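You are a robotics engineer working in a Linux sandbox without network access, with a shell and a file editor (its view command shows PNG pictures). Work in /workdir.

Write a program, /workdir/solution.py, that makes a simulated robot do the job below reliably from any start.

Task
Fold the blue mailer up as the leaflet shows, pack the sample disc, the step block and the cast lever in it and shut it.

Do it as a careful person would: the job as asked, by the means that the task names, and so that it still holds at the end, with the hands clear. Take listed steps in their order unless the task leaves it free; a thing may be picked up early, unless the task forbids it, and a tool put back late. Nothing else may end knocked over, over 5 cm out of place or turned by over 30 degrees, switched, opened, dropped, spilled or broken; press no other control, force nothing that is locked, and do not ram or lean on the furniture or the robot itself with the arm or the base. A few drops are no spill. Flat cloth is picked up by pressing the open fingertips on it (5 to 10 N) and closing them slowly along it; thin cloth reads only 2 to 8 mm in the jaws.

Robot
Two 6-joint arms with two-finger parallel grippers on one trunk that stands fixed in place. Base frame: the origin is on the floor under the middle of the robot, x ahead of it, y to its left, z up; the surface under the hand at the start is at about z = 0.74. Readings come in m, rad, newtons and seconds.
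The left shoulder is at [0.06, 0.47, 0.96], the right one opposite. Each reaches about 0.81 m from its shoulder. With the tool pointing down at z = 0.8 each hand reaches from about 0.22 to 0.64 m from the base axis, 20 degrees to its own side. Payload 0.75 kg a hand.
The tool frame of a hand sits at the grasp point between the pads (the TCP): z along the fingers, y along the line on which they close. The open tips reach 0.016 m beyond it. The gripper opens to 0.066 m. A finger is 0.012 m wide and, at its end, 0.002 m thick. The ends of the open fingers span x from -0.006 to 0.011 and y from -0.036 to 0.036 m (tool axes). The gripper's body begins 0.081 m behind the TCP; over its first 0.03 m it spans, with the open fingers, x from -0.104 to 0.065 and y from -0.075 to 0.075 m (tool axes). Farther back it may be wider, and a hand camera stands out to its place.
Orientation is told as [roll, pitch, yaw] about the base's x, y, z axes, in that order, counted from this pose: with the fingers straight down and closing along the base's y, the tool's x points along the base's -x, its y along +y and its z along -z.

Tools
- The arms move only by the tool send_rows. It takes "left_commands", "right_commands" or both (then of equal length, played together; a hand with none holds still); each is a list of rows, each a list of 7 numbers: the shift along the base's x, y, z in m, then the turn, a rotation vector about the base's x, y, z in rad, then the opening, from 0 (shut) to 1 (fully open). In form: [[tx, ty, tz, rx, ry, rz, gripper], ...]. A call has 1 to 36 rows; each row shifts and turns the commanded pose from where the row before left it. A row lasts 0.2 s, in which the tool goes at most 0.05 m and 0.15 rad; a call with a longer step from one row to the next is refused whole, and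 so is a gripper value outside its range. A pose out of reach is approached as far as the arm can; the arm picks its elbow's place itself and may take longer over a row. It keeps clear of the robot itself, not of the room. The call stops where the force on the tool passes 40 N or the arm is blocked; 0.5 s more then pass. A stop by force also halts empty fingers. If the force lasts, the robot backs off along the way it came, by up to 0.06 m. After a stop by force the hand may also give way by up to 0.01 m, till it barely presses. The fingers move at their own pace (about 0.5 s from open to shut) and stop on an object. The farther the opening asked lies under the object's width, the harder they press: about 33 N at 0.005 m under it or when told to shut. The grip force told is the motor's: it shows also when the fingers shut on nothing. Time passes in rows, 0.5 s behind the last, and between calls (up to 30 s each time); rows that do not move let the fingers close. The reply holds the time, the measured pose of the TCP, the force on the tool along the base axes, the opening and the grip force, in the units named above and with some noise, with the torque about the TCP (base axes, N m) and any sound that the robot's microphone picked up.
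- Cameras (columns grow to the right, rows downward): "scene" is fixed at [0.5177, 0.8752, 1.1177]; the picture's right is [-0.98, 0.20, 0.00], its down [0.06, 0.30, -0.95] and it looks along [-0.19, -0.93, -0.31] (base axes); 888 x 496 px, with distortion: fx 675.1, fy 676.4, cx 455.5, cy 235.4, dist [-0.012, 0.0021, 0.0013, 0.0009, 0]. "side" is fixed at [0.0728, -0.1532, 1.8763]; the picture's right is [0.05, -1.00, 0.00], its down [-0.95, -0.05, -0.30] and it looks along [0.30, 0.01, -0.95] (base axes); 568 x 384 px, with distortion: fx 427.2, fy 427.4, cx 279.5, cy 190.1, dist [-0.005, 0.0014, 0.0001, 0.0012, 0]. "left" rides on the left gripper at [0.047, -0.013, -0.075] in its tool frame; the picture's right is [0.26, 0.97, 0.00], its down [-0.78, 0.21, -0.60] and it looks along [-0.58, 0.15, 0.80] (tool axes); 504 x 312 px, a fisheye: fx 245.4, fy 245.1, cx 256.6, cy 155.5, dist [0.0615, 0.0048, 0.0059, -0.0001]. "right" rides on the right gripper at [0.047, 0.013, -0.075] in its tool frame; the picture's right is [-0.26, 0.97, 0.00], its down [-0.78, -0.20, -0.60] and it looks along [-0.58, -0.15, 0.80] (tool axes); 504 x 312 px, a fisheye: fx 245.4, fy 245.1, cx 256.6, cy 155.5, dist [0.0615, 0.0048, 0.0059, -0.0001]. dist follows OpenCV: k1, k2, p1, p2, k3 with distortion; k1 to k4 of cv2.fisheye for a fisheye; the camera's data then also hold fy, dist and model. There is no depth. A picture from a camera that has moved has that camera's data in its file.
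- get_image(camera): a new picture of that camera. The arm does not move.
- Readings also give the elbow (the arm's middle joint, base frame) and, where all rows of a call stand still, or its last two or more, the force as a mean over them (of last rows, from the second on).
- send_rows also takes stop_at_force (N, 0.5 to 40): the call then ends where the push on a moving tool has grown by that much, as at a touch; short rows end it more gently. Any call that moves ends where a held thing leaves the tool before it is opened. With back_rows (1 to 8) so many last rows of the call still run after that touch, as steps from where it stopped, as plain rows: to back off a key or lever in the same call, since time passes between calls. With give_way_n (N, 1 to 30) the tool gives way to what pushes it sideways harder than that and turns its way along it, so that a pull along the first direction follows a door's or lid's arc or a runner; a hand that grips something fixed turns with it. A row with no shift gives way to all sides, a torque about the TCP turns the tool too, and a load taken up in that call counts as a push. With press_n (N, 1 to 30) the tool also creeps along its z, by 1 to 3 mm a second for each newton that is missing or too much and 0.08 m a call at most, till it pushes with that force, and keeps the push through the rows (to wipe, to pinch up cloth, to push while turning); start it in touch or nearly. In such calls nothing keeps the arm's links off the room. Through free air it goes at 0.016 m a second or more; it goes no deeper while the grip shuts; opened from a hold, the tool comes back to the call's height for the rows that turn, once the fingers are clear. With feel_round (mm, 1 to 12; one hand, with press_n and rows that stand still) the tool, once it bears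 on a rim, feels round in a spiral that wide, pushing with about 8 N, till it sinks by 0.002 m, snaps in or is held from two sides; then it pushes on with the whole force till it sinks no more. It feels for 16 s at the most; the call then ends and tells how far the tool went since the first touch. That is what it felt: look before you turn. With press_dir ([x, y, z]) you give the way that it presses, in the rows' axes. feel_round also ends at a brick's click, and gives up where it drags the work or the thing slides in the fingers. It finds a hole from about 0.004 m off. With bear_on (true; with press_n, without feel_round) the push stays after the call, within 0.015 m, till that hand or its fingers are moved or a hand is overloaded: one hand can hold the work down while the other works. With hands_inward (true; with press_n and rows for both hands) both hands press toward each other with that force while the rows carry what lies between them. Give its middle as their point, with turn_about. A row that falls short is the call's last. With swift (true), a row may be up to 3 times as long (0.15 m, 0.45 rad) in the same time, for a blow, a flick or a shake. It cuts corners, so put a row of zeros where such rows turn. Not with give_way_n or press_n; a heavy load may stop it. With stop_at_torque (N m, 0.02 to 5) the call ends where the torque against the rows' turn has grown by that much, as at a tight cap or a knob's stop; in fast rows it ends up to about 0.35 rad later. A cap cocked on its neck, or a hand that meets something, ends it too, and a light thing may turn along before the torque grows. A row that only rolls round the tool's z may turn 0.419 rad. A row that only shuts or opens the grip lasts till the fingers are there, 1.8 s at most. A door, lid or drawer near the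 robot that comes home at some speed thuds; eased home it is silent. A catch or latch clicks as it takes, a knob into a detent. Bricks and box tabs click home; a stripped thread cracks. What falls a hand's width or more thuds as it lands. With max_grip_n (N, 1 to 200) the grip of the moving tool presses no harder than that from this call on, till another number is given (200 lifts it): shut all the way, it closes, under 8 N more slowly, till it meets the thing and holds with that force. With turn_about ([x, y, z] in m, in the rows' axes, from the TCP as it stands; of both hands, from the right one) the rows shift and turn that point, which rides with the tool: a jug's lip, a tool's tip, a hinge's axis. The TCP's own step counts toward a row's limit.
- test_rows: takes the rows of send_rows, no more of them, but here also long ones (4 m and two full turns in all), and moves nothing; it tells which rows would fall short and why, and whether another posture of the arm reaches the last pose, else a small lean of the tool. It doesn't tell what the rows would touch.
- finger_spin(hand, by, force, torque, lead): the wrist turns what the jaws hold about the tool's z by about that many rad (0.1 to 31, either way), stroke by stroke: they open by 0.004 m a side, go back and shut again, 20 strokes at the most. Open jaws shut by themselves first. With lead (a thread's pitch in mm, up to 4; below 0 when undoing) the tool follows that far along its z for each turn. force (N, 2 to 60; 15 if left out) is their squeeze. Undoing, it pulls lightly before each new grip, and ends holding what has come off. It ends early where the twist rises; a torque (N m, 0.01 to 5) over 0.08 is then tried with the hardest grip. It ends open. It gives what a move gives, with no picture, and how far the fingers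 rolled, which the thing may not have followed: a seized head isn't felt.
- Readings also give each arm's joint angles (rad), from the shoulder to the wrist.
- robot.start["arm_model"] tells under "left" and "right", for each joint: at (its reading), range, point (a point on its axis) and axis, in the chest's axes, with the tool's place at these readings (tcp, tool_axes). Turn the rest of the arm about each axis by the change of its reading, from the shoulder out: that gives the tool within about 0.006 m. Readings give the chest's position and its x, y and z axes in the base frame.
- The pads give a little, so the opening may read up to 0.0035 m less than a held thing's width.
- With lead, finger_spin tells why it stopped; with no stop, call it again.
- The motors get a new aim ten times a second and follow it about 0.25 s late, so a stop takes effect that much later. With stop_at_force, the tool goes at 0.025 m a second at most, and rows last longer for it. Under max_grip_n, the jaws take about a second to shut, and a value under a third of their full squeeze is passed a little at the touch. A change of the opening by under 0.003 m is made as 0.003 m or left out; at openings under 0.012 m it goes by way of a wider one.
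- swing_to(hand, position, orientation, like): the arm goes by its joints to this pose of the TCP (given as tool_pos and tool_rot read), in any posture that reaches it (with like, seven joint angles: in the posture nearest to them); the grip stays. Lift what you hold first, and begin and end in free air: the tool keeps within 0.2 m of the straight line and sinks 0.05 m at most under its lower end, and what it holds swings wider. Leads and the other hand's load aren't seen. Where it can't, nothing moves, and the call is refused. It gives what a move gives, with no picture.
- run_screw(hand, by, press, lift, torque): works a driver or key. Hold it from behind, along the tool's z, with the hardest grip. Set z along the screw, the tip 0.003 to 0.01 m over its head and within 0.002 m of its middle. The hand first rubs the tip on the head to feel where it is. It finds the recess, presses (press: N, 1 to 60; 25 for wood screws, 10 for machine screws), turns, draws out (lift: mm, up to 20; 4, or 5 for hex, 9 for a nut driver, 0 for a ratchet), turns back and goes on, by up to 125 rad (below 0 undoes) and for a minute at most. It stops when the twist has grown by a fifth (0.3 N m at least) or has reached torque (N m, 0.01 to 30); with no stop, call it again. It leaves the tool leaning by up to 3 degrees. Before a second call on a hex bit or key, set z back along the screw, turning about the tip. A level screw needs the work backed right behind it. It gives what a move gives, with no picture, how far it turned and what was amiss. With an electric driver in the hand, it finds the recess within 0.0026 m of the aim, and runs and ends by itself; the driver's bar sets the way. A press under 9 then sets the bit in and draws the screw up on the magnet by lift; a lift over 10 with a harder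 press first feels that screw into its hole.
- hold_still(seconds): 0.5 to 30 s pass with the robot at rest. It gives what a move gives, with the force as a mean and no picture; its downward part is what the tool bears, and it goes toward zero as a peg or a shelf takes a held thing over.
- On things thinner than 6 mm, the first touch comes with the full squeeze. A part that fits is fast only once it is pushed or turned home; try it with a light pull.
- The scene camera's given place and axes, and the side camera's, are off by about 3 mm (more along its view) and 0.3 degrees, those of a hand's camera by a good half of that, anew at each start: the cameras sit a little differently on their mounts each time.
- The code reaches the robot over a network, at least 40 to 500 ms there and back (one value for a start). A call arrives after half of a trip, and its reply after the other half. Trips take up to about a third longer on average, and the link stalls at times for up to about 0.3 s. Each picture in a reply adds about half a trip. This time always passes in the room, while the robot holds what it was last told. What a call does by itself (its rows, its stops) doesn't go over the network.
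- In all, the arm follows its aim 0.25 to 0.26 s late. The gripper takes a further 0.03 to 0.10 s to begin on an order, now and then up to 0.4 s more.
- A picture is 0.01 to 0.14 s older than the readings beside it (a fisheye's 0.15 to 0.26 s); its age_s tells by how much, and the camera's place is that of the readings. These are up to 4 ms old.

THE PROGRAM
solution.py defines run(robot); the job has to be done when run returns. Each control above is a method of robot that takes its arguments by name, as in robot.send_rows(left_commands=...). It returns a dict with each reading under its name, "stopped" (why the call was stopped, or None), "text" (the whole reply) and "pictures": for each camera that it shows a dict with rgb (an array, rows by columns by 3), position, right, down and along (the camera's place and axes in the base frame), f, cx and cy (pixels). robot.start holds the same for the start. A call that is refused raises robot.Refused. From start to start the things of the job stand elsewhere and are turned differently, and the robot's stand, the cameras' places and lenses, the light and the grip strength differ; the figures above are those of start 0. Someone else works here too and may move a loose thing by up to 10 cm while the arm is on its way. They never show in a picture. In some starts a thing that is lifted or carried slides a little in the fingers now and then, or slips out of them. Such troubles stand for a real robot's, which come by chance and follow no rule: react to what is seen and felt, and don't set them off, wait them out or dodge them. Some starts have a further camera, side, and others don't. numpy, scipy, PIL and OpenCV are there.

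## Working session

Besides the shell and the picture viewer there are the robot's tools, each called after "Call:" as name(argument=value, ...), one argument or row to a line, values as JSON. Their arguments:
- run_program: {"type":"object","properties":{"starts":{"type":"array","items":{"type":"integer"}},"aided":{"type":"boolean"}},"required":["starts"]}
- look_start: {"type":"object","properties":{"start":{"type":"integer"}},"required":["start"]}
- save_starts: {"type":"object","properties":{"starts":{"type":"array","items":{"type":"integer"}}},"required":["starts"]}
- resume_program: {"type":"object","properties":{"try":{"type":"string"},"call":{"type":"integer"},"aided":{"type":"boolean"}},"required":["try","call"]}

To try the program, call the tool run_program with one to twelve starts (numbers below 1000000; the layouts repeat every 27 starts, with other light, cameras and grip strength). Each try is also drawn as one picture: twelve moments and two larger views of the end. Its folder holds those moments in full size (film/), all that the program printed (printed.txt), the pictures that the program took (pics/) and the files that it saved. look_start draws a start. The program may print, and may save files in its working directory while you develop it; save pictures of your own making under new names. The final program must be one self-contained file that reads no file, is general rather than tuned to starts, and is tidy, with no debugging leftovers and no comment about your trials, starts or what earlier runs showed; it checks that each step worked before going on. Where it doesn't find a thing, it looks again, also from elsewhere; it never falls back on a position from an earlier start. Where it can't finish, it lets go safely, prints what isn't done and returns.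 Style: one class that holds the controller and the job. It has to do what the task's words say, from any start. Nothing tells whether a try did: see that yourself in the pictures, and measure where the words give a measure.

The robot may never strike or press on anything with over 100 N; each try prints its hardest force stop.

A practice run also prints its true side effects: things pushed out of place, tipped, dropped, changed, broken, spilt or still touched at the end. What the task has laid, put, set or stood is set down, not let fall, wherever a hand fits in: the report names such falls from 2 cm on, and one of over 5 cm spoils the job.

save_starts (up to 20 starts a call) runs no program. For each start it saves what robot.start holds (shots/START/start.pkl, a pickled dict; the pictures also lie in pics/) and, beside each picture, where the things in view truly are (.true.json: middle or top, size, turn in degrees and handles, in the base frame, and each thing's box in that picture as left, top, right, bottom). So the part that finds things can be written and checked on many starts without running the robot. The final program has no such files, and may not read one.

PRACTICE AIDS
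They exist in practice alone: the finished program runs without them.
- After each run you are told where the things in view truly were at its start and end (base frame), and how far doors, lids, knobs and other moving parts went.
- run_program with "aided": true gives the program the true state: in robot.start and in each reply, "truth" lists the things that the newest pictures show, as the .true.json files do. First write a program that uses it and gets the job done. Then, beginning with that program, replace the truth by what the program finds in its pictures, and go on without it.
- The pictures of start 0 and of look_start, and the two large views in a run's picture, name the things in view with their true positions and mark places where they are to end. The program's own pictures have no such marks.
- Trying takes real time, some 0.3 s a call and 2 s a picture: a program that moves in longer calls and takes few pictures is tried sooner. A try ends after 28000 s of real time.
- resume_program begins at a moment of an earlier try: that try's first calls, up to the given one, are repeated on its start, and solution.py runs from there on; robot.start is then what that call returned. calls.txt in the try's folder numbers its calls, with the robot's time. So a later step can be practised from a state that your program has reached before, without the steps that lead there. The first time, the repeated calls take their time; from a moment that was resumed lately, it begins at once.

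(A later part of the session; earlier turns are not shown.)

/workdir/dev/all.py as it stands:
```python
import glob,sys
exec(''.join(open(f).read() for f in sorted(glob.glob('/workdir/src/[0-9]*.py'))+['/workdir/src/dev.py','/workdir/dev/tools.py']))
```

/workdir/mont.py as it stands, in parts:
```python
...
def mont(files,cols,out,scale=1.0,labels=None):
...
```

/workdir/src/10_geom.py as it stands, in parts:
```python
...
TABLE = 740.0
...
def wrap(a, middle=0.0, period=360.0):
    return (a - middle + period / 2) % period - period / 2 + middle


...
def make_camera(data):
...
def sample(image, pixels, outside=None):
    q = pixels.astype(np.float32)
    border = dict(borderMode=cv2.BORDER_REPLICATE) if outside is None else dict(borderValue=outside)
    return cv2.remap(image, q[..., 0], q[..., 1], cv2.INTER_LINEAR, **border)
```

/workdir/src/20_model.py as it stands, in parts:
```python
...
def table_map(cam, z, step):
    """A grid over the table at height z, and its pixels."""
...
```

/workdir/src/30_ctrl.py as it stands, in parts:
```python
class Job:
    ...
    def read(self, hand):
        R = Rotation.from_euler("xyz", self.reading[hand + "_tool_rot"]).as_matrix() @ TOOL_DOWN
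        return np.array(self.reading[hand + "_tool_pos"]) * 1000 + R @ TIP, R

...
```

Call:
resume_program(
  try="018_start20",
  call=110,
  aided=true,
)

```text
start 20: the program ran to its end; ended at 214 s after 33 calls; force stops 1, the hardest at 40 N; side effects: labbox is still touched; picture: runs/029_start20/film.png
truly, at the start (base frame, m): blue mailer middle [0.325, 0.051, 0.741], turned -93.0 degrees; sample disc middle [0.596, 0.25, 0.748], turned -76.0 degrees; blue mailer inside top [0.329, 0.051, 0.743], turned -93.0 degrees; step block middle [0.46, 0.274, 0.748], turned 102.0 degrees; cast lever middle [0.391, -0.224, 0.748], turned -147.0 degrees; blue mailer left inner wall middle [0.335, 0.259, 0.741], turned to 0.0 degrees (shut 90.0, open 0.0); blue mailer left wall top middle [0.333, 0.221, 0.741], turned to 0.0 degrees (shut 90.0, open 0.0); blue mailer left back ear middle [0.425, 0.168, 0.741], turned to 0.0 degrees (shut 90.0, open 0.0); blue mailer left outer wall middle [0.331, 0.184, 0.741], turned to 0.0 degrees (shut 90.0, open 0.0); blue mailer left lid wing middle [0.521, 0.154, 0.741], turned to 0.0 degrees (shut 90.0, open 0.0); blue mailer right outer wall middle [0.318, -0.082, 0.741], turned to 0.0 degrees (shut 90.0, open 0.0); blue mailer right front ear middle [0.224, -0.067, 0.741], turned to -0.0 degrees (shut 90.0, open 0.0); blue mailer right wall top middle [0.316, -0.12, 0.741], turned to 0.0 degrees (shut 90.0, open 0.0); blue mailer right inner wall middle [0.314, -0.157, 0.741], turned to 0.0 degrees (shut 90.0, open 0.0); blue mailer left front ear middle [0.236, 0.178, 0.741], turned to -0.0 degrees (shut 90.0, open 0.0); blue mailer right back ear middle [0.413, -0.076, 0.741], turned to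 0.0 degrees (shut 90.0, open 0.0)
truly, at the end (base frame, m): blue mailer middle [0.402, 0.079, 0.741], turned -4.0 degrees; sample disc middle [0.563, 0.426, 0.748], turned -76.0 degrees; blue mailer inside top [0.403, 0.083, 0.743], turned -4.0 degrees; step block middle [0.626, 0.34, 0.748], turned 100.0 degrees; cast lever middle [0.367, -0.402, 0.748], turned -148.0 degrees; blue mailer front wall middle [0.398, 0.014, 0.776], turned to 84.2 degrees (shut 90.0, open 0.0); blue mailer left outer wall middle [0.27, 0.088, 0.742], turned to 0.2 degrees (shut 90.0, open 0.0); blue mailer left front ear middle [0.276, 0.018, 0.774], turned to -11.1 degrees (shut 90.0, open 0.0); blue mailer back wall middle [0.409, 0.175, 0.742], turned to 0.0 degrees (shut 90.0, open 0.0); blue mailer left back ear middle [0.287, 0.182, 0.742], turned to 0.7 degrees (shut 90.0, open 0.0); blue mailer left wall top middle [0.232, 0.091, 0.742], turned to 0.1 degrees (shut 90.0, open 0.0); blue mailer left inner wall middle [0.195, 0.094, 0.742], turned to 0.1 degrees (shut 90.0, open 0.0); blue mailer right outer wall middle [0.535, 0.07, 0.742], turned to 0.3 degrees (shut 90.0, open 0.0); blue mailer right front ear middle [0.519, 0.001, 0.774], turned to -11.1 degrees (shut 90.0, open 0.0); blue mailer right back ear middle [0.531, 0.165, 0.742], turned to 0.3 degrees (shut 90.0, open 0.0); blue mailer lid middle [0.416, 0.269, 0.742], turned to -0.0 degrees (shut 90.0, open 0.0)
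truly, parts that move: blue mailer left inner wall turns from 90 (shut) to 0 (open) degrees: 0 at the start, 0 to 0.1 on the way, 0.1 at the end; blue mailer left wall top turns from 90 (shut) to 0 (open) degrees: 0 at the start, 0 to 0.2 on the way, 0.1 at the end; blue mailer left back ear turns from 90 (shut) to 0 (open) degrees: 0 at the start, 0 to 0.8 on the way, 0.7 at the end; blue mailer left outer wall turns from 90 (shut) to 0 (open) degrees: 0 at the start, 0 to 0.7 on the way, 0.2 at the end; blue mailer left lid wing turns from 90 (shut) to 0 (open) degrees: 0 at the start, 0 to 0.1 on the way, 0.1 at the end; blue mailer right outer wall turns from 90 (shut) to 0 (open) degrees: 0 at the start, 0 to 0.5 on the way, 0.3 at the end; blue mailer right front ear turns from 90 (shut) to 0 (open) degrees: -0 at the start, -26 to -0 on the way, -11.1 at the end; blue mailer right wall top turns from 90 (shut) to 0 (open) degrees: 0 at the start, 0 to 0 on the way, 0 at the end
resumed; hands differ by [ 0.1 -0.1  0.3] [-0.7 -1.  -0.1]
115 hold l at [19.7 33.9  2.2] err [-0.3 -1.1 -0.8] F [  3.7   1.3 -14.1] w 0.0
120 table r at [-107.    21.8   21.4] err [ 0.8 -0.2  1.5] F [ 7.4 -4.8 -9.4] w 66.0
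121 slid r at [-100.9   34.3   21.4] err [-0.9  0.4  0. ] F [ 10.1   3.2 -10.5] w 66.0
   d [ 1.9 12.3  0.5]
122 lift r at [-73.8  30.8  73.9] err [-2.  -3.5 -2.8] F [13.  -1.9 -8. ] w 66.0
122  TRUE (381,47,85.0) front=48 tilt 0
122  l at [23.6 31.9  2.1] err [ 3.6 -3.1 -0.9] F [ -4.3  -4.1 -20.3] w 0.0
124 rest TRUE (381,47,85.0) front=21 tilt 0
==== MARK picked 124 t 179.9
125  r at [-116.2   35.9    5.7] err [-3.   0.9 -1.7] F [ 6.3 -3.4 -2.4] w 0.0
125  TRUE (381,47,85.0) front=21 tilt 0
126  r at [-60.   35.4  55. ] err [4.5 0.4 1.6] F [ 5.5 -1.1 -0.6] w 0.0
126 max TRUE (381,47,85.0) front=93 tilt 0
128 rest TRUE (381,47,85.0) front=46 tilt 0
129  r at [-24.9  36.7  37.6] err [ 1.9  1.7 -2.7] F [ 7.9 -2.8 -8.8] w 0.0
129 max TRUE (381,47,85.0) front=137 LFE=-3 RFE=-3 tilt 0
131 rest TRUE (381,47,85.0) front=71 tilt 0
   # 132 ['stopped in row 9 (left hand): the force on the tool passed its limit at 40 N (the readings are from after the stop); the commanded pose is now the measured one']
132  r at [-14.2  36.3  33.7] err [0. 0. 0.] F [ 1.2  0.3 -4.3] w 0.0
132 max TRUE (384,52,85.0) front=145 LFE=-25 RFE=-25 tilt 0
134 rest TRUE (384,52,85.0) front=77 LFE=-8 RFE=-8 tilt 0
135  r at [-8.2 38.6 28.3] err [ 3.8  3.6 10.5] F [  8.4  -4.5 -19.2] w 0.0
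135 max TRUE (391,62,85.0) front=147 LFE=-26 RFE=-26 tilt 0
137 rest TRUE (391,62,85.0) front=82 LFE=-10 RFE=-10 tilt 0
138  r at [-6.8 38.9 23.8] err [ 3.6  3.9 12.2] F [  9.1  -4.6 -21.5] w 0.0
138 max TRUE (396,71,86.0) front=146 LFE=-25 RFE=-25 tilt 0
140 rest TRUE (397,72,86.0) front=84 LFE=-11 RFE=-11 tilt 0
141  r at [-6.4 37.3 19.6] err [ 3.1  2.3 15.2] F [ 13.2  -7.  -26.6] w 0.0
141 max TRUE (403,79,86.0) front=144 LFE=-21 RFE=-21 tilt 0
143 rest TRUE (403,79,86.0) front=84 LFE=-11 RFE=-11 tilt 0
==== MARK front 143 t 213.8
```

```bash
cd /workdir; cat > /tmp/l.py <<'EOF'
exec(open('/workdir/dev/all.py').read())
ims=[]
for s in range(27):
    T={}
    for f in glob.glob(f'shots/{s}/pics/*.true.json'):
        d=json.load(open(f)); d=d['things'] if isinstance(d,dict) else d
        for t in d: T[t['name']]=t
    st=pickle.load(open(f'shots/{s}/start.pkl','rb'))
    m=T['blue mailer']; L=T.get('leaflet')
    f=lambda n:'(%4.0f,%4.0f,%4.0f)'%(T[n]['centre'][0]*1e3,T[n]['centre'][1]*1e3,T[n]['yaw']) if n in T else '-'
    print(s,'S' if 'side' in st['pictures'] else ' ','box (%.0f,%.0f,%.0f)'%(m['centre'][0]*1e3,m['centre'][1]*1e3,wrap(m['yaw']+90)),'leaf',f('leaflet'),'disc',f('sample disc'),'block',f('step block'),'lever',f('cast lever'), L['size'] if L and s<2 else '')
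    name='side' if 'side' in st['pictures'] else 'scene'
    cam=make_camera(st['pictures'][name]); pts,px=table_map(cam,TABLE,4); im=sample(cam.rgb,px,0)[::-1,::-1,::-1].copy()
    for x in (180,400,600): cv2.line(im,(0,227-(x-40)//4),(325,227-(x-40)//4),(0,255,255),1)
    cv2.line(im,(162,0),(162,227),(0,255,255),1); ims.append(im[10:215,10:315])
mont(ims,5,'v/a.png',1,[str(i) for i in range(27)])
EOF
python3 /tmp/l.py
```

```text
0 S box (281,65,4) leaf - disc ( 590, 192,-117) block ( 525, 305,-134) lever ( 506,-288, 172) 
1 S box (299,-71,33) leaf - disc ( 287, 283,  29) block ( 617,  78, -27) lever ( 459,-330,  65) 
2 S box (354,31,38) leaf - disc ( 622, 287, -29) block ( 741, 268,-130) lever ( 410,-295, 135) 
3 S box (292,71,-2) leaf - disc ( 448, 260,-125) block ( 317, 346, 174) lever ( 554,-241,  75) 
4 S box (274,95,-22) leaf - disc ( 450, 246, -95) block ( 588, 322,  -4) lever ( 459,-178,  12) 
5 S box (252,-59,-18) leaf - disc ( 588, 117,-151) block ( 390, 221,  66) lever ( 370,-346,  21) 
6 S box (276,41,29) leaf - disc ( 478, 322,  89) block ( 305, 344,  70) lever ( 444,-276, 102) 
7 S box (324,-132,-18) leaf - disc ( 520, 239, 123) block ( 422, 277, 173) lever ( 446,-361, 120) 
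8 S box (247,-51,-25) leaf - disc ( 463, 166,   7) block ( 544, 302, 166) lever ( 422,-314, -87) 
9 S box (341,126,-27) leaf - disc ( 515, 252,  23) block ( 620, 249, 154) lever ( 480,-261,  33) 
10 S box (344,8,-3) leaf - disc ( 569, 255,-180) block ( 594, 430,   9) lever ( 533,-218, -68) 
11 S box (297,47,1) leaf - disc ( 441, 199, 125) block ( 381, 359,  95) lever ( 411,-307,-169) 
12 S box (312,64,18) leaf - disc ( 397, 265,-144) block ( 437, 394, -16) lever ( 442,-198,  37) 
13 S box (323,-26,-31) leaf - disc ( 466, 293,-141) block ( 353, 368, -38) lever ( 485,-358, 131) 
14 S box (286,89,-14) leaf - disc ( 622, 295, 176) block ( 438, 291, 121) lever ( 495,-226,  48) 
15 S box (305,68,7) leaf - disc ( 418, 257, -85) block ( 345, 446,  37) lever ( 445,-285,-106) 
16 S box (243,-62,-23) leaf - disc ( 628,  66, -33) block ( 402, 178, -54) lever ( 428,-343, 134) 
17 S box (371,184,-98) leaf - disc ( 534, 424, -26) block ( 362, 446,  69) lever ( 456,-304,  80) 
18 S box (246,-40,7) leaf - disc ( 382, 257,  67) block ( 394, 407,-105) lever ( 533,-318, 172) 
19 S box (254,28,-6) leaf - disc ( 317, 292, 121) block ( 403, 413,  78) lever ( 445,-400, -36) 
20 S box (325,51,-3) leaf - disc ( 596, 250, -76) block ( 460, 274, 102) lever ( 391,-224,-147) 
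21 S box (251,1,5) leaf - disc ( 585,  93, 167) block ( 534, 245,-126) lever ( 438,-425,-168) 
22 S box (249,16,-15) leaf - disc ( 426, 287,  23) block ( 477, 386,  -9) lever ( 452,-203,  61) 
23 S box (281,-9,-8) leaf - disc ( 429, 194, 146) block ( 371, 312,  57) lever ( 432,-368, -34) 
24 S box (307,84,-24) leaf - disc ( 684, 147, -21) block ( 508, 368, -71) lever ( 455,-259, 164) 
25 S box (330,74,-18) leaf - disc ( 583, 248,  83) block ( 481, 328,  80) lever ( 611,-215, -26) 
26 S box (271,4,-28) leaf - disc ( 327, 500,   8) block ( 286, 349, 108) lever ( 459,-256,-167) 
```

View /workdir/v/a.png

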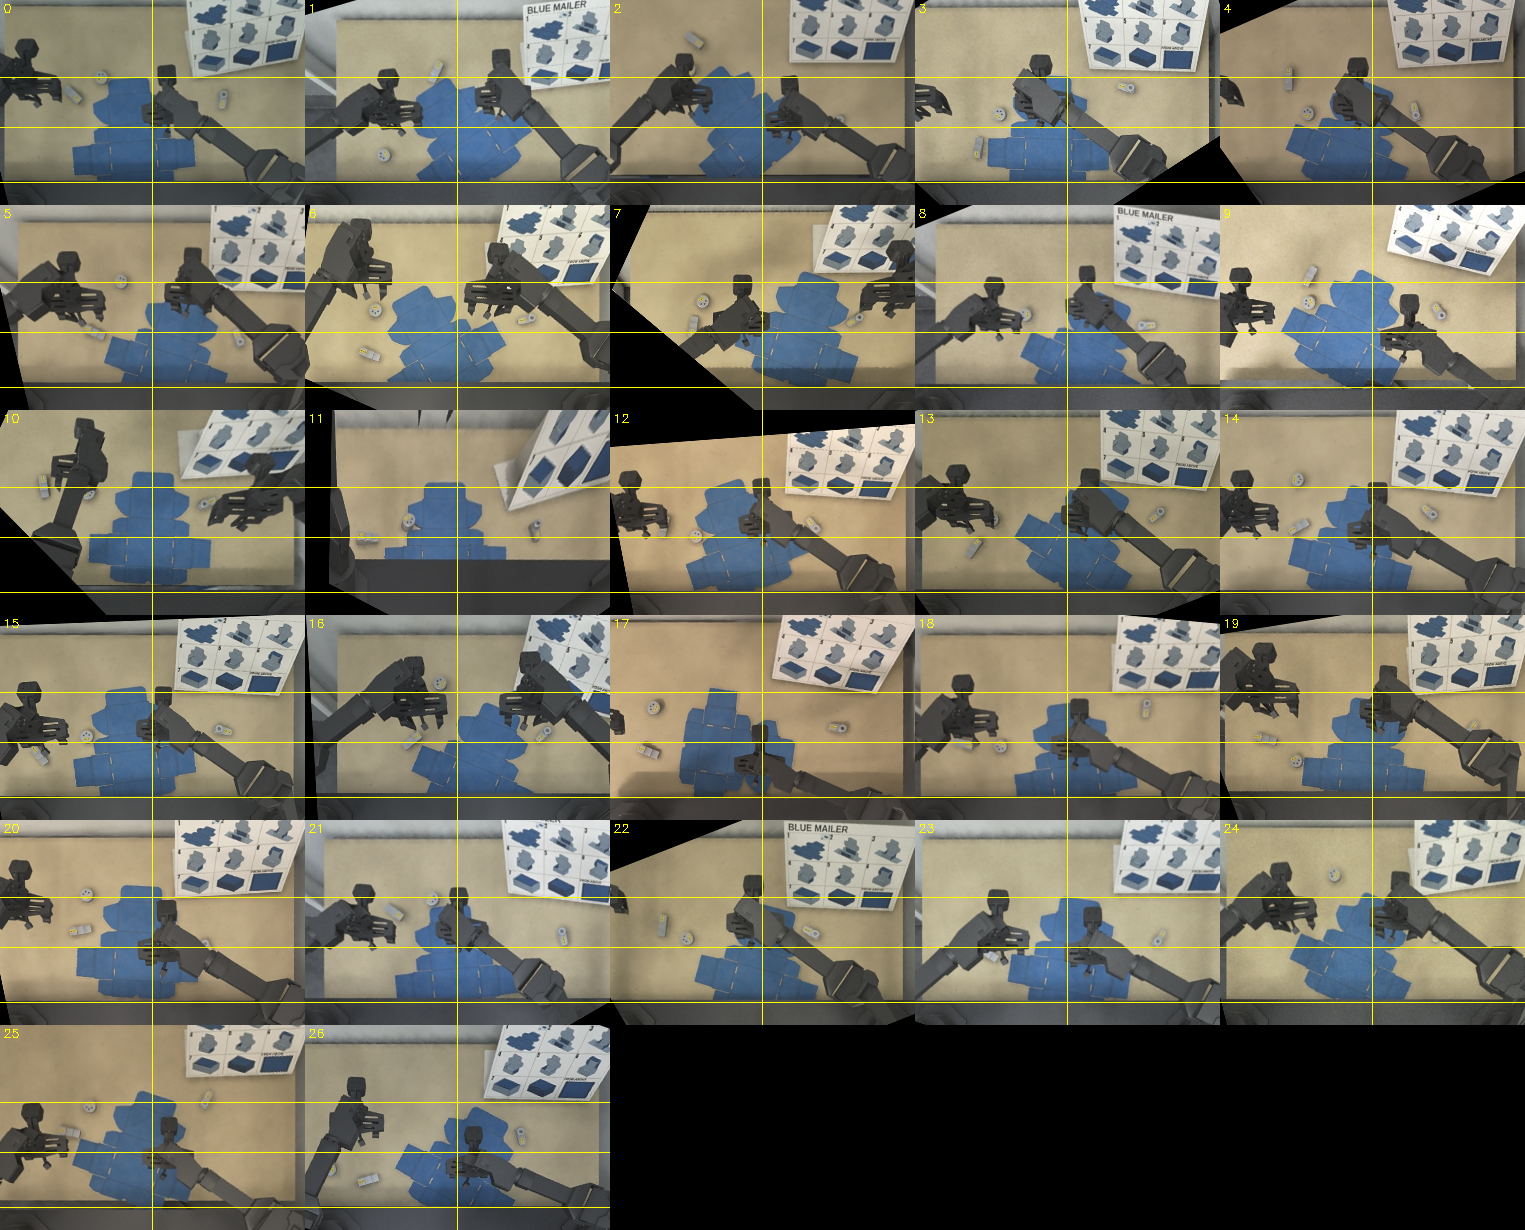

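```bash
cd /workdir; ls; cat mk.sh; cat src/10_geom.py src/20_model.py
```

```text
__pycache__
dev
mk.sh
mont.py
pics
runs
shots
solution.py
src
start0
v
#!/bin/bash
cat /workdir/src/[0-9]*.py /workdir/src/dev.py - > /workdir/solution.py
python3 -m py_compile /workdir/solution.py
"""Fold the blue mailer, pack three parts in it and shut it.

Lengths are in mm and angles in degrees; only the calls to the robot use m and rad.
Box frame: origin under the middle of the base panel, x toward the lid, y to the left, z up.
A hand pose is [x, y, z, lean_x, lean_y, spin, opening, fx, fy, fz]: the point between the
fingertips, the lean of the fingers from straight down, the heading of the gripper's bulky side,
the opening, and the force in N with which the fingertips are to push there.
"""
from types import SimpleNamespace

import cv2
import numpy as np
from scipy.spatial.transform import Rotation

HANDS = ("left", "right")
SIDE = {"left": 1, "right": -1}
OTHER = {"left": "right", "right": "left"}
TABLE = 740.0
JAWS = 66.0
TIP = np.array([4.0, 0.0, 16.0])
TOOL_DOWN = np.diag([-1.0, 1.0, -1.0])
DEAD_BAND = np.array([0.12, 0.62, 0.33, 0.15, 0.25, 0.12])
STIFFNESS = np.array([1190.0, 3900.0, 3700.0, 850.0, 2100.0, 500.0])  # N mm per degree
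UP = np.array([0.0, 0.0, 1.0])


def sin(a):
    return np.sin(np.radians(a))


def cos(a):
    return np.cos(np.radians(a))


def heading(v):
    return float(np.degrees(np.arctan2(v[1], v[0])))


def wrap(a, middle=0.0, period=360.0):
    return (a - middle + period / 2) % period - period / 2 + middle


def unit(v):
    return np.asarray(v, float) / np.linalg.norm(v)


def turn(v):
    """Rotation matrix of a rotation vector in degrees."""
    return cv2.Rodrigues(np.radians(np.asarray(v, float)))[0]


def turn_of(R):
    return Rotation.from_matrix(R).as_rotvec(degrees=True)


# ---------------------------------------------------------------------------------- arms

def hand_pose(x, y, z, lean_x=0.0, lean_y=0.0, spin=0.0, opening=0.0, force=(0, 0, 0)):
    return np.array([x, y, z, lean_x, lean_y, spin, opening, *force], float)


def changed(pose, shift=(0, 0, 0), opening=None, force=(0, 0, 0)):
    return hand_pose(*pose[:3] + shift, *pose[3:6], pose[6] if opening is None else opening, force)


def attitude(pose):
    return turn([pose[4], -pose[3], 0]) @ turn(UP * pose[5]) @ TOOL_DOWN


def pose_of(hand, tip, R, opening):
    z = R[:, 2]
    lean = z[:2] * np.degrees(np.arccos(np.clip(-z[2], -1, 1))) / (np.hypot(*z[:2]) + 1e-9)
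    spin = heading(turn([-lean[1], lean[0], 0]) @ -R[:, 0])
    return np.array([*tip, *lean, wrap(spin, -40 * SIDE[hand]), opening, 0, 0, 0])


def joint_axes(hand, tip, R):
    """Axis and a point on it for the six joints, from the shoulder out."""
    shoulder = np.array([60.0, 470.0 * SIDE[hand], 960.0])
    wrist = tip - R @ (TIP + [0, 0, 200])
    span = wrist - shoulder
    reach = np.linalg.norm(span)
    out = unit([span[0], span[1], 0])
    rise = np.arcsin(span[2] / reach) + np.arccos(min(1.0, (reach ** 2 + 306 ** 2 - 300 ** 2) / (612 * reach)))
    elbow = shoulder + 306 * (out * np.cos(rise) + UP * np.sin(rise))
    across, forearm = np.cross(UP, out), unit(wrist - elbow)
    return [(UP, shoulder), (across, shoulder), (across, elbow), (forearm, wrist),
            (unit(np.cross(forearm, R[:, 2])), wrist), (R[:, 2], wrist)]


def true_frame(hand, tip, R, offsets):
    """Where a hand that reads (tip, R) is, given the errors of its joint readings."""
    for (axis, point), offset in reversed(list(zip(joint_axes(hand, tip, R), offsets))):
        Q = turn(axis * offset)
        tip, R = point + Q @ (tip - point), Q @ R
    return tip, R


def read_frame(hand, tip, R, offsets):
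    """The inverse of true_frame."""
    p, Q = tip, R
    for _ in range(4):
        p1, Q1 = true_frame(hand, p, Q, offsets)
        p, Q = p + tip - p1, R @ Q1.T @ Q
    return p, Q


# ------------------------------------------------------------------------------- cameras

def make_camera(data):
    u, _, v = np.linalg.svd(np.stack([data["right"], data["down"], data["along"]], 1))
    rgb = np.asarray(data["rgb"])
    smooth = cv2.GaussianBlur(rgb.astype(np.float32), (0, 0), 0.7)
    light = smooth.mean(-1)
    blue = (smooth[..., 2] - smooth[..., 0]) / (3 * light + 20)
    blue /= np.percentile(blue[blue > 0.13], 60) if (blue > 0.13).sum() > 50 else 0.25
    dark = (light < 0.4 * np.percentile(light, 90)) & (np.abs(blue) < 0.4)
    return SimpleNamespace(p=np.array(data["position"]) * 1000, R=u @ v, rgb=rgb, light=light, blue=blue,
                           dark=dark.astype(np.float32), fisheye=data.get("model") == "fisheye",
                           f=np.array([data["f"], data.get("fy", data["f"])]),
                           c=np.array([data["cx"], data["cy"]]), k=np.array(data.get("dist", [0.0] * 5), float))


def shifted(cam, twist):
    """The camera moved by twist: a shift, and a turn about its pivot."""
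    Q = turn(twist[3:])
    return SimpleNamespace(**{**vars(cam), "R": Q @ cam.R, "p": cam.pivot + Q @ (cam.p - cam.pivot) + twist[:3]})


def project(cam, points):
    q, k = (points - cam.p) @ cam.R, cam.k
    if cam.fisheye:
        r = np.hypot(q[..., :1], q[..., 1:2]) + 1e-9
        t = np.arctan2(r, q[..., 2:])
        return cam.c + cam.f * q[..., :2] * t * np.polyval([*k[3::-1], 1], t * t) / r
    a, b = np.moveaxis(q[..., :2] / np.maximum(q[..., 2:], 1.0), -1, 0)
    r2 = np.minimum(a * a + b * b, 2.0)
    g = np.polyval([k[4], k[1], k[0], 1], r2)
    return cam.c + cam.f * np.stack([a * g + 2 * k[2] * a * b + k[3] * (r2 + 2 * a * a),
                                     b * g + k[2] * (r2 + 2 * b * b) + 2 * k[3] * a * b], -1)


def rays(cam, pixels):
    m = (np.asarray(pixels, float) - cam.c) / cam.f
    if cam.fisheye:
        d = np.linalg.norm(m, axis=1, keepdims=True) + 1e-9
        t = d
        for _ in range(10):
            t = d / np.polyval([*cam.k[3::-1], 1], t * t)
        return np.c_[np.sin(t) * m / d, np.cos(t)] @ cam.R.T
    q = np.c_[cv2.undistortPoints(m[:, None], np.eye(3), cam.k)[:, 0], np.ones(len(m))]
    return q / np.linalg.norm(q, axis=1, keepdims=True) @ cam.R.T


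def sample(image, pixels, outside=None):
    q = pixels.astype(np.float32)
    border = dict(borderMode=cv2.BORDER_REPLICATE) if outside is None else dict(borderValue=outside)
    return cv2.remap(image, q[..., 0], q[..., 1], cv2.INTER_LINEAR, **border)


# -------------------------------------------------------------------------------- mailer

HALF = 1.4


def mailer_panels():
    """For each panel of the flat blank: its parent, a point and the axis of its crease, its outline."""
    table = {
        "base": (None, (0, 0), (0, 0), [(-61.5, -98.3), (61.5, -98.3), (61.5, 98.3), (-61.5, 98.3)]),
        "front": ("base", (-61.5, 0), (0, 1), [(-61.5, -95), (-61.5, 95), (-130.7, 95), (-130.7, -95)]),
        "back": ("base", (61.5, 0), (0, -1), [(61.5, -95), (130.7, -95), (130.7, 95), (61.5, 95)]),
        "lid": ("back", (130.7, 0), (0, -1), [(130.7, -87.2), (250.4, -87.2), (250.4, 87.2), (130.7, 87.2)]),
        "tuck": ("lid", (250.4, 0), (0, -1), [(250.4, -82.5), (291, -82.5), (302, -79.5), (310, -71.5), (313, -60.5),
                                              (313, 60.5), (310, 71.5), (302, 79.5), (291, 82.5), (250.4, 82.5)])}
    ear = [(65, 95), (128.5, 95), (126, 128.5), (112.5, 152.5), (68, 152.5), (65, 149)]
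    for hand, s in SIDE.items():
        for name, parent, y, outline in (
                ("outer", "base", 98.3, [(-63, 98.3), (63, 98.3), (63, 167.2), (-63, 167.2)]),
                ("top", hand + " outer", 167.2, [(-58.5, 167.2), (58.5, 167.2), (58.5, 174.1), (-58.5, 174.1)]),
                ("inner", hand + " top", 174.1, [(-58.5, 174.1), (58.5, 174.1), (55.7, 242), (-55.7, 242)]),
                ("back ear", "back", 95, ear),
                ("front ear", "front", 95, [(-a, b) for a, b in ear]),
                ("wing", "lid", 87.2, [(134.5, 87.2), (243.5, 87.2), (222.5, 147), (184.5, 147), (165, 132),
                                       (152, 119), (143, 108), (137, 97)])):
            table[f"{hand} {name}"] = (parent, (0, s * y), (s, 0), [(a, s * b) for a, b in outline])
    panels = {}
    for name, (parent, point, axis, outline) in table.items():
        corners = np.array(outline, float)
        if cv2.contourArea(corners.astype(np.float32), True) < 0:
            corners = corners[::-1]
        panels[name] = SimpleNamespace(parent=parent, point=np.array([*point, 0.0]), axis=np.array([*axis, 0.0]),
                                       corners=corners, chain=[name] + (panels[parent].chain if parent else []))
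    return panels


def edge_samples(step=5.0):
    """Points along all panel edges: panel index, place and direction on the flat blank."""
    rows = []
    for i, panel in enumerate(PANELS.values()):
        for a, b in zip(panel.corners, np.roll(panel.corners, -1, 0)):
            n = max(1, int(np.linalg.norm(b - a) / step))
            rows += [(i, *(a + (b - a) * (j + 0.5) / n), 0, *unit(b - a), 0) for j in range(n)]
    rows = np.array(rows)
    return rows[:, 0].astype(int), rows[:, 1:4], rows[:, 4:]


PANELS = mailer_panels()
NAMES = list(PANELS)
EDGE_PANEL, EDGE_POINT, EDGE_WAY = edge_samples()


def panel_frames(box):
    """Rotations and shifts that take points of the flat blank to the room, one for each panel."""
    Rs, ts = [turn(UP * box["yaw"])], [np.array([box["x"], box["y"], TABLE + HALF])]
    for name in NAMES[1:]:
        panel = PANELS[name]
        R, t = Rs[NAMES.index(panel.parent)], ts[NAMES.index(panel.parent)]
        Q = turn(panel.axis * box[name])
        Rs.append(R @ Q)
        ts.append(t + R @ (panel.point - Q @ panel.point))
    return np.array(Rs), np.array(ts)


def first_hit(frames, origin, directions, grow=0.0):
    """Distance to the first panel on each ray, and that panel's index or -1."""
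    depth, who = np.full(len(directions), np.inf), np.full(len(directions), -1)
    for i, (R, t, panel) in enumerate(zip(*frames, PANELS.values())):
        a, d = R.T @ (origin - t), directions @ R
        s = (np.sign(a[2]) * HALF - a[2]) / np.where(np.abs(d[:, 2]) < 1e-9, 1e-9, d[:, 2])
        edges = np.roll(panel.corners, -1, 0) - panel.corners
        normals = edges[:, ::-1] * [1, -1] / np.linalg.norm(edges, axis=1, keepdims=True)
        beyond = (a[:2] + s[:, None] * d[:, :2]) @ normals.T - (panel.corners * normals).sum(1)
        hit = (s > 0) & (s < depth) & (beyond.max(1) < grow)
        depth[hit], who[hit] = s[hit], i
    return depth, who


def visible_edges(frames, cam):
    """The edge points that the camera sees, with their pixels and outward normals in the picture."""
    Rs, ts = frames
    facing = np.sign(np.einsum("nj,nj->n", Rs[:, :, 2], cam.p - ts))[EDGE_PANEL, None]
    points = np.einsum("nij,nj->ni", Rs[EDGE_PANEL], EDGE_POINT + facing * HALF * UP) + ts[EDGE_PANEL]
    pixels = project(cam, points)
    way = project(cam, points + np.einsum("nij,nj->ni", Rs[EDGE_PANEL], EDGE_WAY)) - pixels
    normals = way[:, ::-1] * [-1, 1] * facing / (np.linalg.norm(way, axis=1, keepdims=True) + 1e-9)
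    keep = (pixels > 3).all(1) & (pixels < np.array(cam.light.shape[::-1]) - 4).all(1) & ((points - cam.p) @ cam.R[:, 2] > 10)
    edges = SimpleNamespace(panel=EDGE_PANEL[keep], points=points[keep], pixels=pixels[keep], normals=normals[keep])
    if not keep.any():
        return None
    distance = np.linalg.norm(edges.points - cam.p, axis=1)
    seen = first_hit(frames, cam.p, (edges.points - cam.p) / distance[:, None])[0] > distance - 4
    seen &= first_hit(frames, cam.p, rays(cam, edges.pixels - 2 * edges.normals))[1] >= 0
    seen &= first_hit(frames, cam.p, rays(cam, edges.pixels + 3 * edges.normals), 1.5)[1] < 0
    return SimpleNamespace(**{k: v[seen] for k, v in vars(edges).items()}) if seen.any() else None


def edge_offsets(cam, edges, reach):
    """How far along its normal each edge point is from the nearest rim of blue card; nan where there is none."""
    steps = np.arange(-reach - 5, reach + 5.1)
    lines = edges.pixels[:, None] + steps[None, :, None] * edges.normals[:, None]
    blue, dark = sample(cam.blue, lines), sample(cam.dark, lines)
    k = np.arange(4, len(steps) - 6)
    rim = ((blue[:, k] >= 0.5) & (blue[:, k + 1] < 0.5) & (blue[:, k - 2] > 0.6) & (blue[:, k + 3] < 0.35)
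           & (dark[:, k + 4] + dark[:, k + 6] < 1.2))
    offsets = np.where(rim, steps[k] + (blue[:, k] - 0.5) / np.maximum(blue[:, k] - blue[:, k + 1], 1e-6), 1e9)
    nearest = offsets[np.arange(len(offsets)), np.abs(offsets).argmin(1)]
    middle = len(steps) // 2
    return np.where(nearest < 1e8, nearest, np.nan), (dark[:, middle - 2] < 0.5) & (dark[:, middle + 4] < 0.5)


def fit_mailer(box, free, cams, shared=(), reaches=(20, 12, 8, 5, 3, 3)):
    """Fit the mailer's outline to pictures.

    free gives the spread of each quantity of box that may change, shared the spread of unknowns that move
    the cameras through each camera's matrix `lever`. Each camera may also move by its own `slack`.
    """
    keys, n = list(free), len(free) + len(shared)
    spread = np.concatenate([list(free.values()), shared] + [cam.slack for cam in cams])
    x = np.zeros(len(spread))
    for reach in reaches:
        now = {**box, **{k: box[k] + d for k, d in zip(keys, x * spread)}}
        frames = Rs, ts = panel_frames(now)
        rows, misses, expected = [np.zeros((0, len(x)))], [np.zeros(0)], 0
        for j, cam in enumerate(cams):
            lever = np.zeros((6, len(x)))
            lever[:, n + 6 * j:n + 6 * j + 6] = np.eye(6)
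            if len(shared):
                lever[:, len(keys):n] = cam.lever
            cam = shifted(cam, lever @ (x * spread))
            edges = visible_edges(frames, cam)
            if edges is None:
                continue
            miss, clear = edge_offsets(cam, edges, reach)
            expected += clear.sum()
            slope = np.stack([((project(cam, edges.points + e) - edges.pixels) * edges.normals).sum(1)
                              for e in np.eye(3) * 0.1], 1) * 10
            J = -np.c_[slope, np.radians(np.cross(edges.points - cam.pivot, slope))] @ lever
            for i, key in enumerate(keys):
                if key in ("x", "y"):
                    J[:, i] = slope[:, "xy".index(key)]
                elif key == "yaw":
                    J[:, i] = np.radians(np.cross(edges.points - ts[0], slope)[:, 2])
                else:
                    m, panel = NAMES.index(key), PANELS[key]
                    carried = np.array([key in p.chain for p in PANELS.values()])[edges.panel]
                    arm = edges.points - Rs[m] @ panel.point - ts[m]
                    J[:, i] = np.radians(np.cross(arm, slope) @ Rs[m] @ panel.axis) * carried
            rows.append(J[np.isfinite(miss)] * spread)
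            misses.append(miss[np.isfinite(miss)])
        J, miss, step, scale = np.concatenate(rows), np.concatenate(misses), np.zeros(len(x)), max(reach / 4, 0.8)
        for _ in range(6):
            weight = 1 / (1 + ((miss - J @ step) / scale) ** 2) / (3 * scale) ** 2
            H = J.T @ (J * weight[:, None]) + np.eye(len(x))
            step = np.linalg.solve(H, J.T @ (weight * miss) - x)
        x += step
    good = int((np.abs(miss - J @ step) < 1.5).sum())
    return SimpleNamespace(box={**box, **{k: float(box[k] + d) for k, d in zip(keys, x * spread)}},
                           shared=(x * spread)[len(keys):n], good=good, share=good / max(expected, 1),
                           doubt=dict(zip(keys, np.sqrt(np.diag(np.linalg.inv(H))) * spread)))


def table_map(cam, z, step):
    """A grid over the table at height z, and its pixels."""
    x, y = np.meshgrid(np.arange(40, 950, step), np.arange(-650, 650, step), indexing="ij")
    points = np.stack([x, y, np.full_like(x, z)], -1).astype(float)
    pixels = project(cam, points)
    pixels[(points - cam.p) @ cam.R[:, 2] < 10] = -9
    return points, pixels


def search_blank(cams, step=5):
    """Place and heading of the flat blank, by sliding its shape over a top view of all that is blue."""
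    votes = 0
    for cam in cams:
        points, pixels = table_map(cam, TABLE + 2 * HALF, step)
        votes = votes + sample(np.where(cam.blue > 0.5, 1, cam.dark - 1).astype(np.float32), pixels, 0)
    size = 330 // step
    votes = cv2.copyMakeBorder(votes, *[size] * 4, cv2.BORDER_CONSTANT, value=0)
    best = (-np.inf,)
    for yaw in range(-180, 180, 3):
        shape = np.zeros((2 * size + 1,) * 2, np.float32)
        for panel in PANELS.values():
            corners = (panel.corners @ turn(UP * yaw)[:2, :2].T)[:, ::-1] / step + size
            cv2.fillConvexPoly(shape, np.round(corners * 16).astype(np.int32), 1.0, shift=4)
        _, score, _, (j, i) = cv2.minMaxLoc(cv2.matchTemplate(votes, shape, cv2.TM_CCORR))
        best = max(best, (score, *points[i, j, :2], yaw))
    return {**dict.fromkeys(NAMES[1:], 0.0), **dict(zip(("x", "y", "yaw"), map(float, best[1:])))}
```

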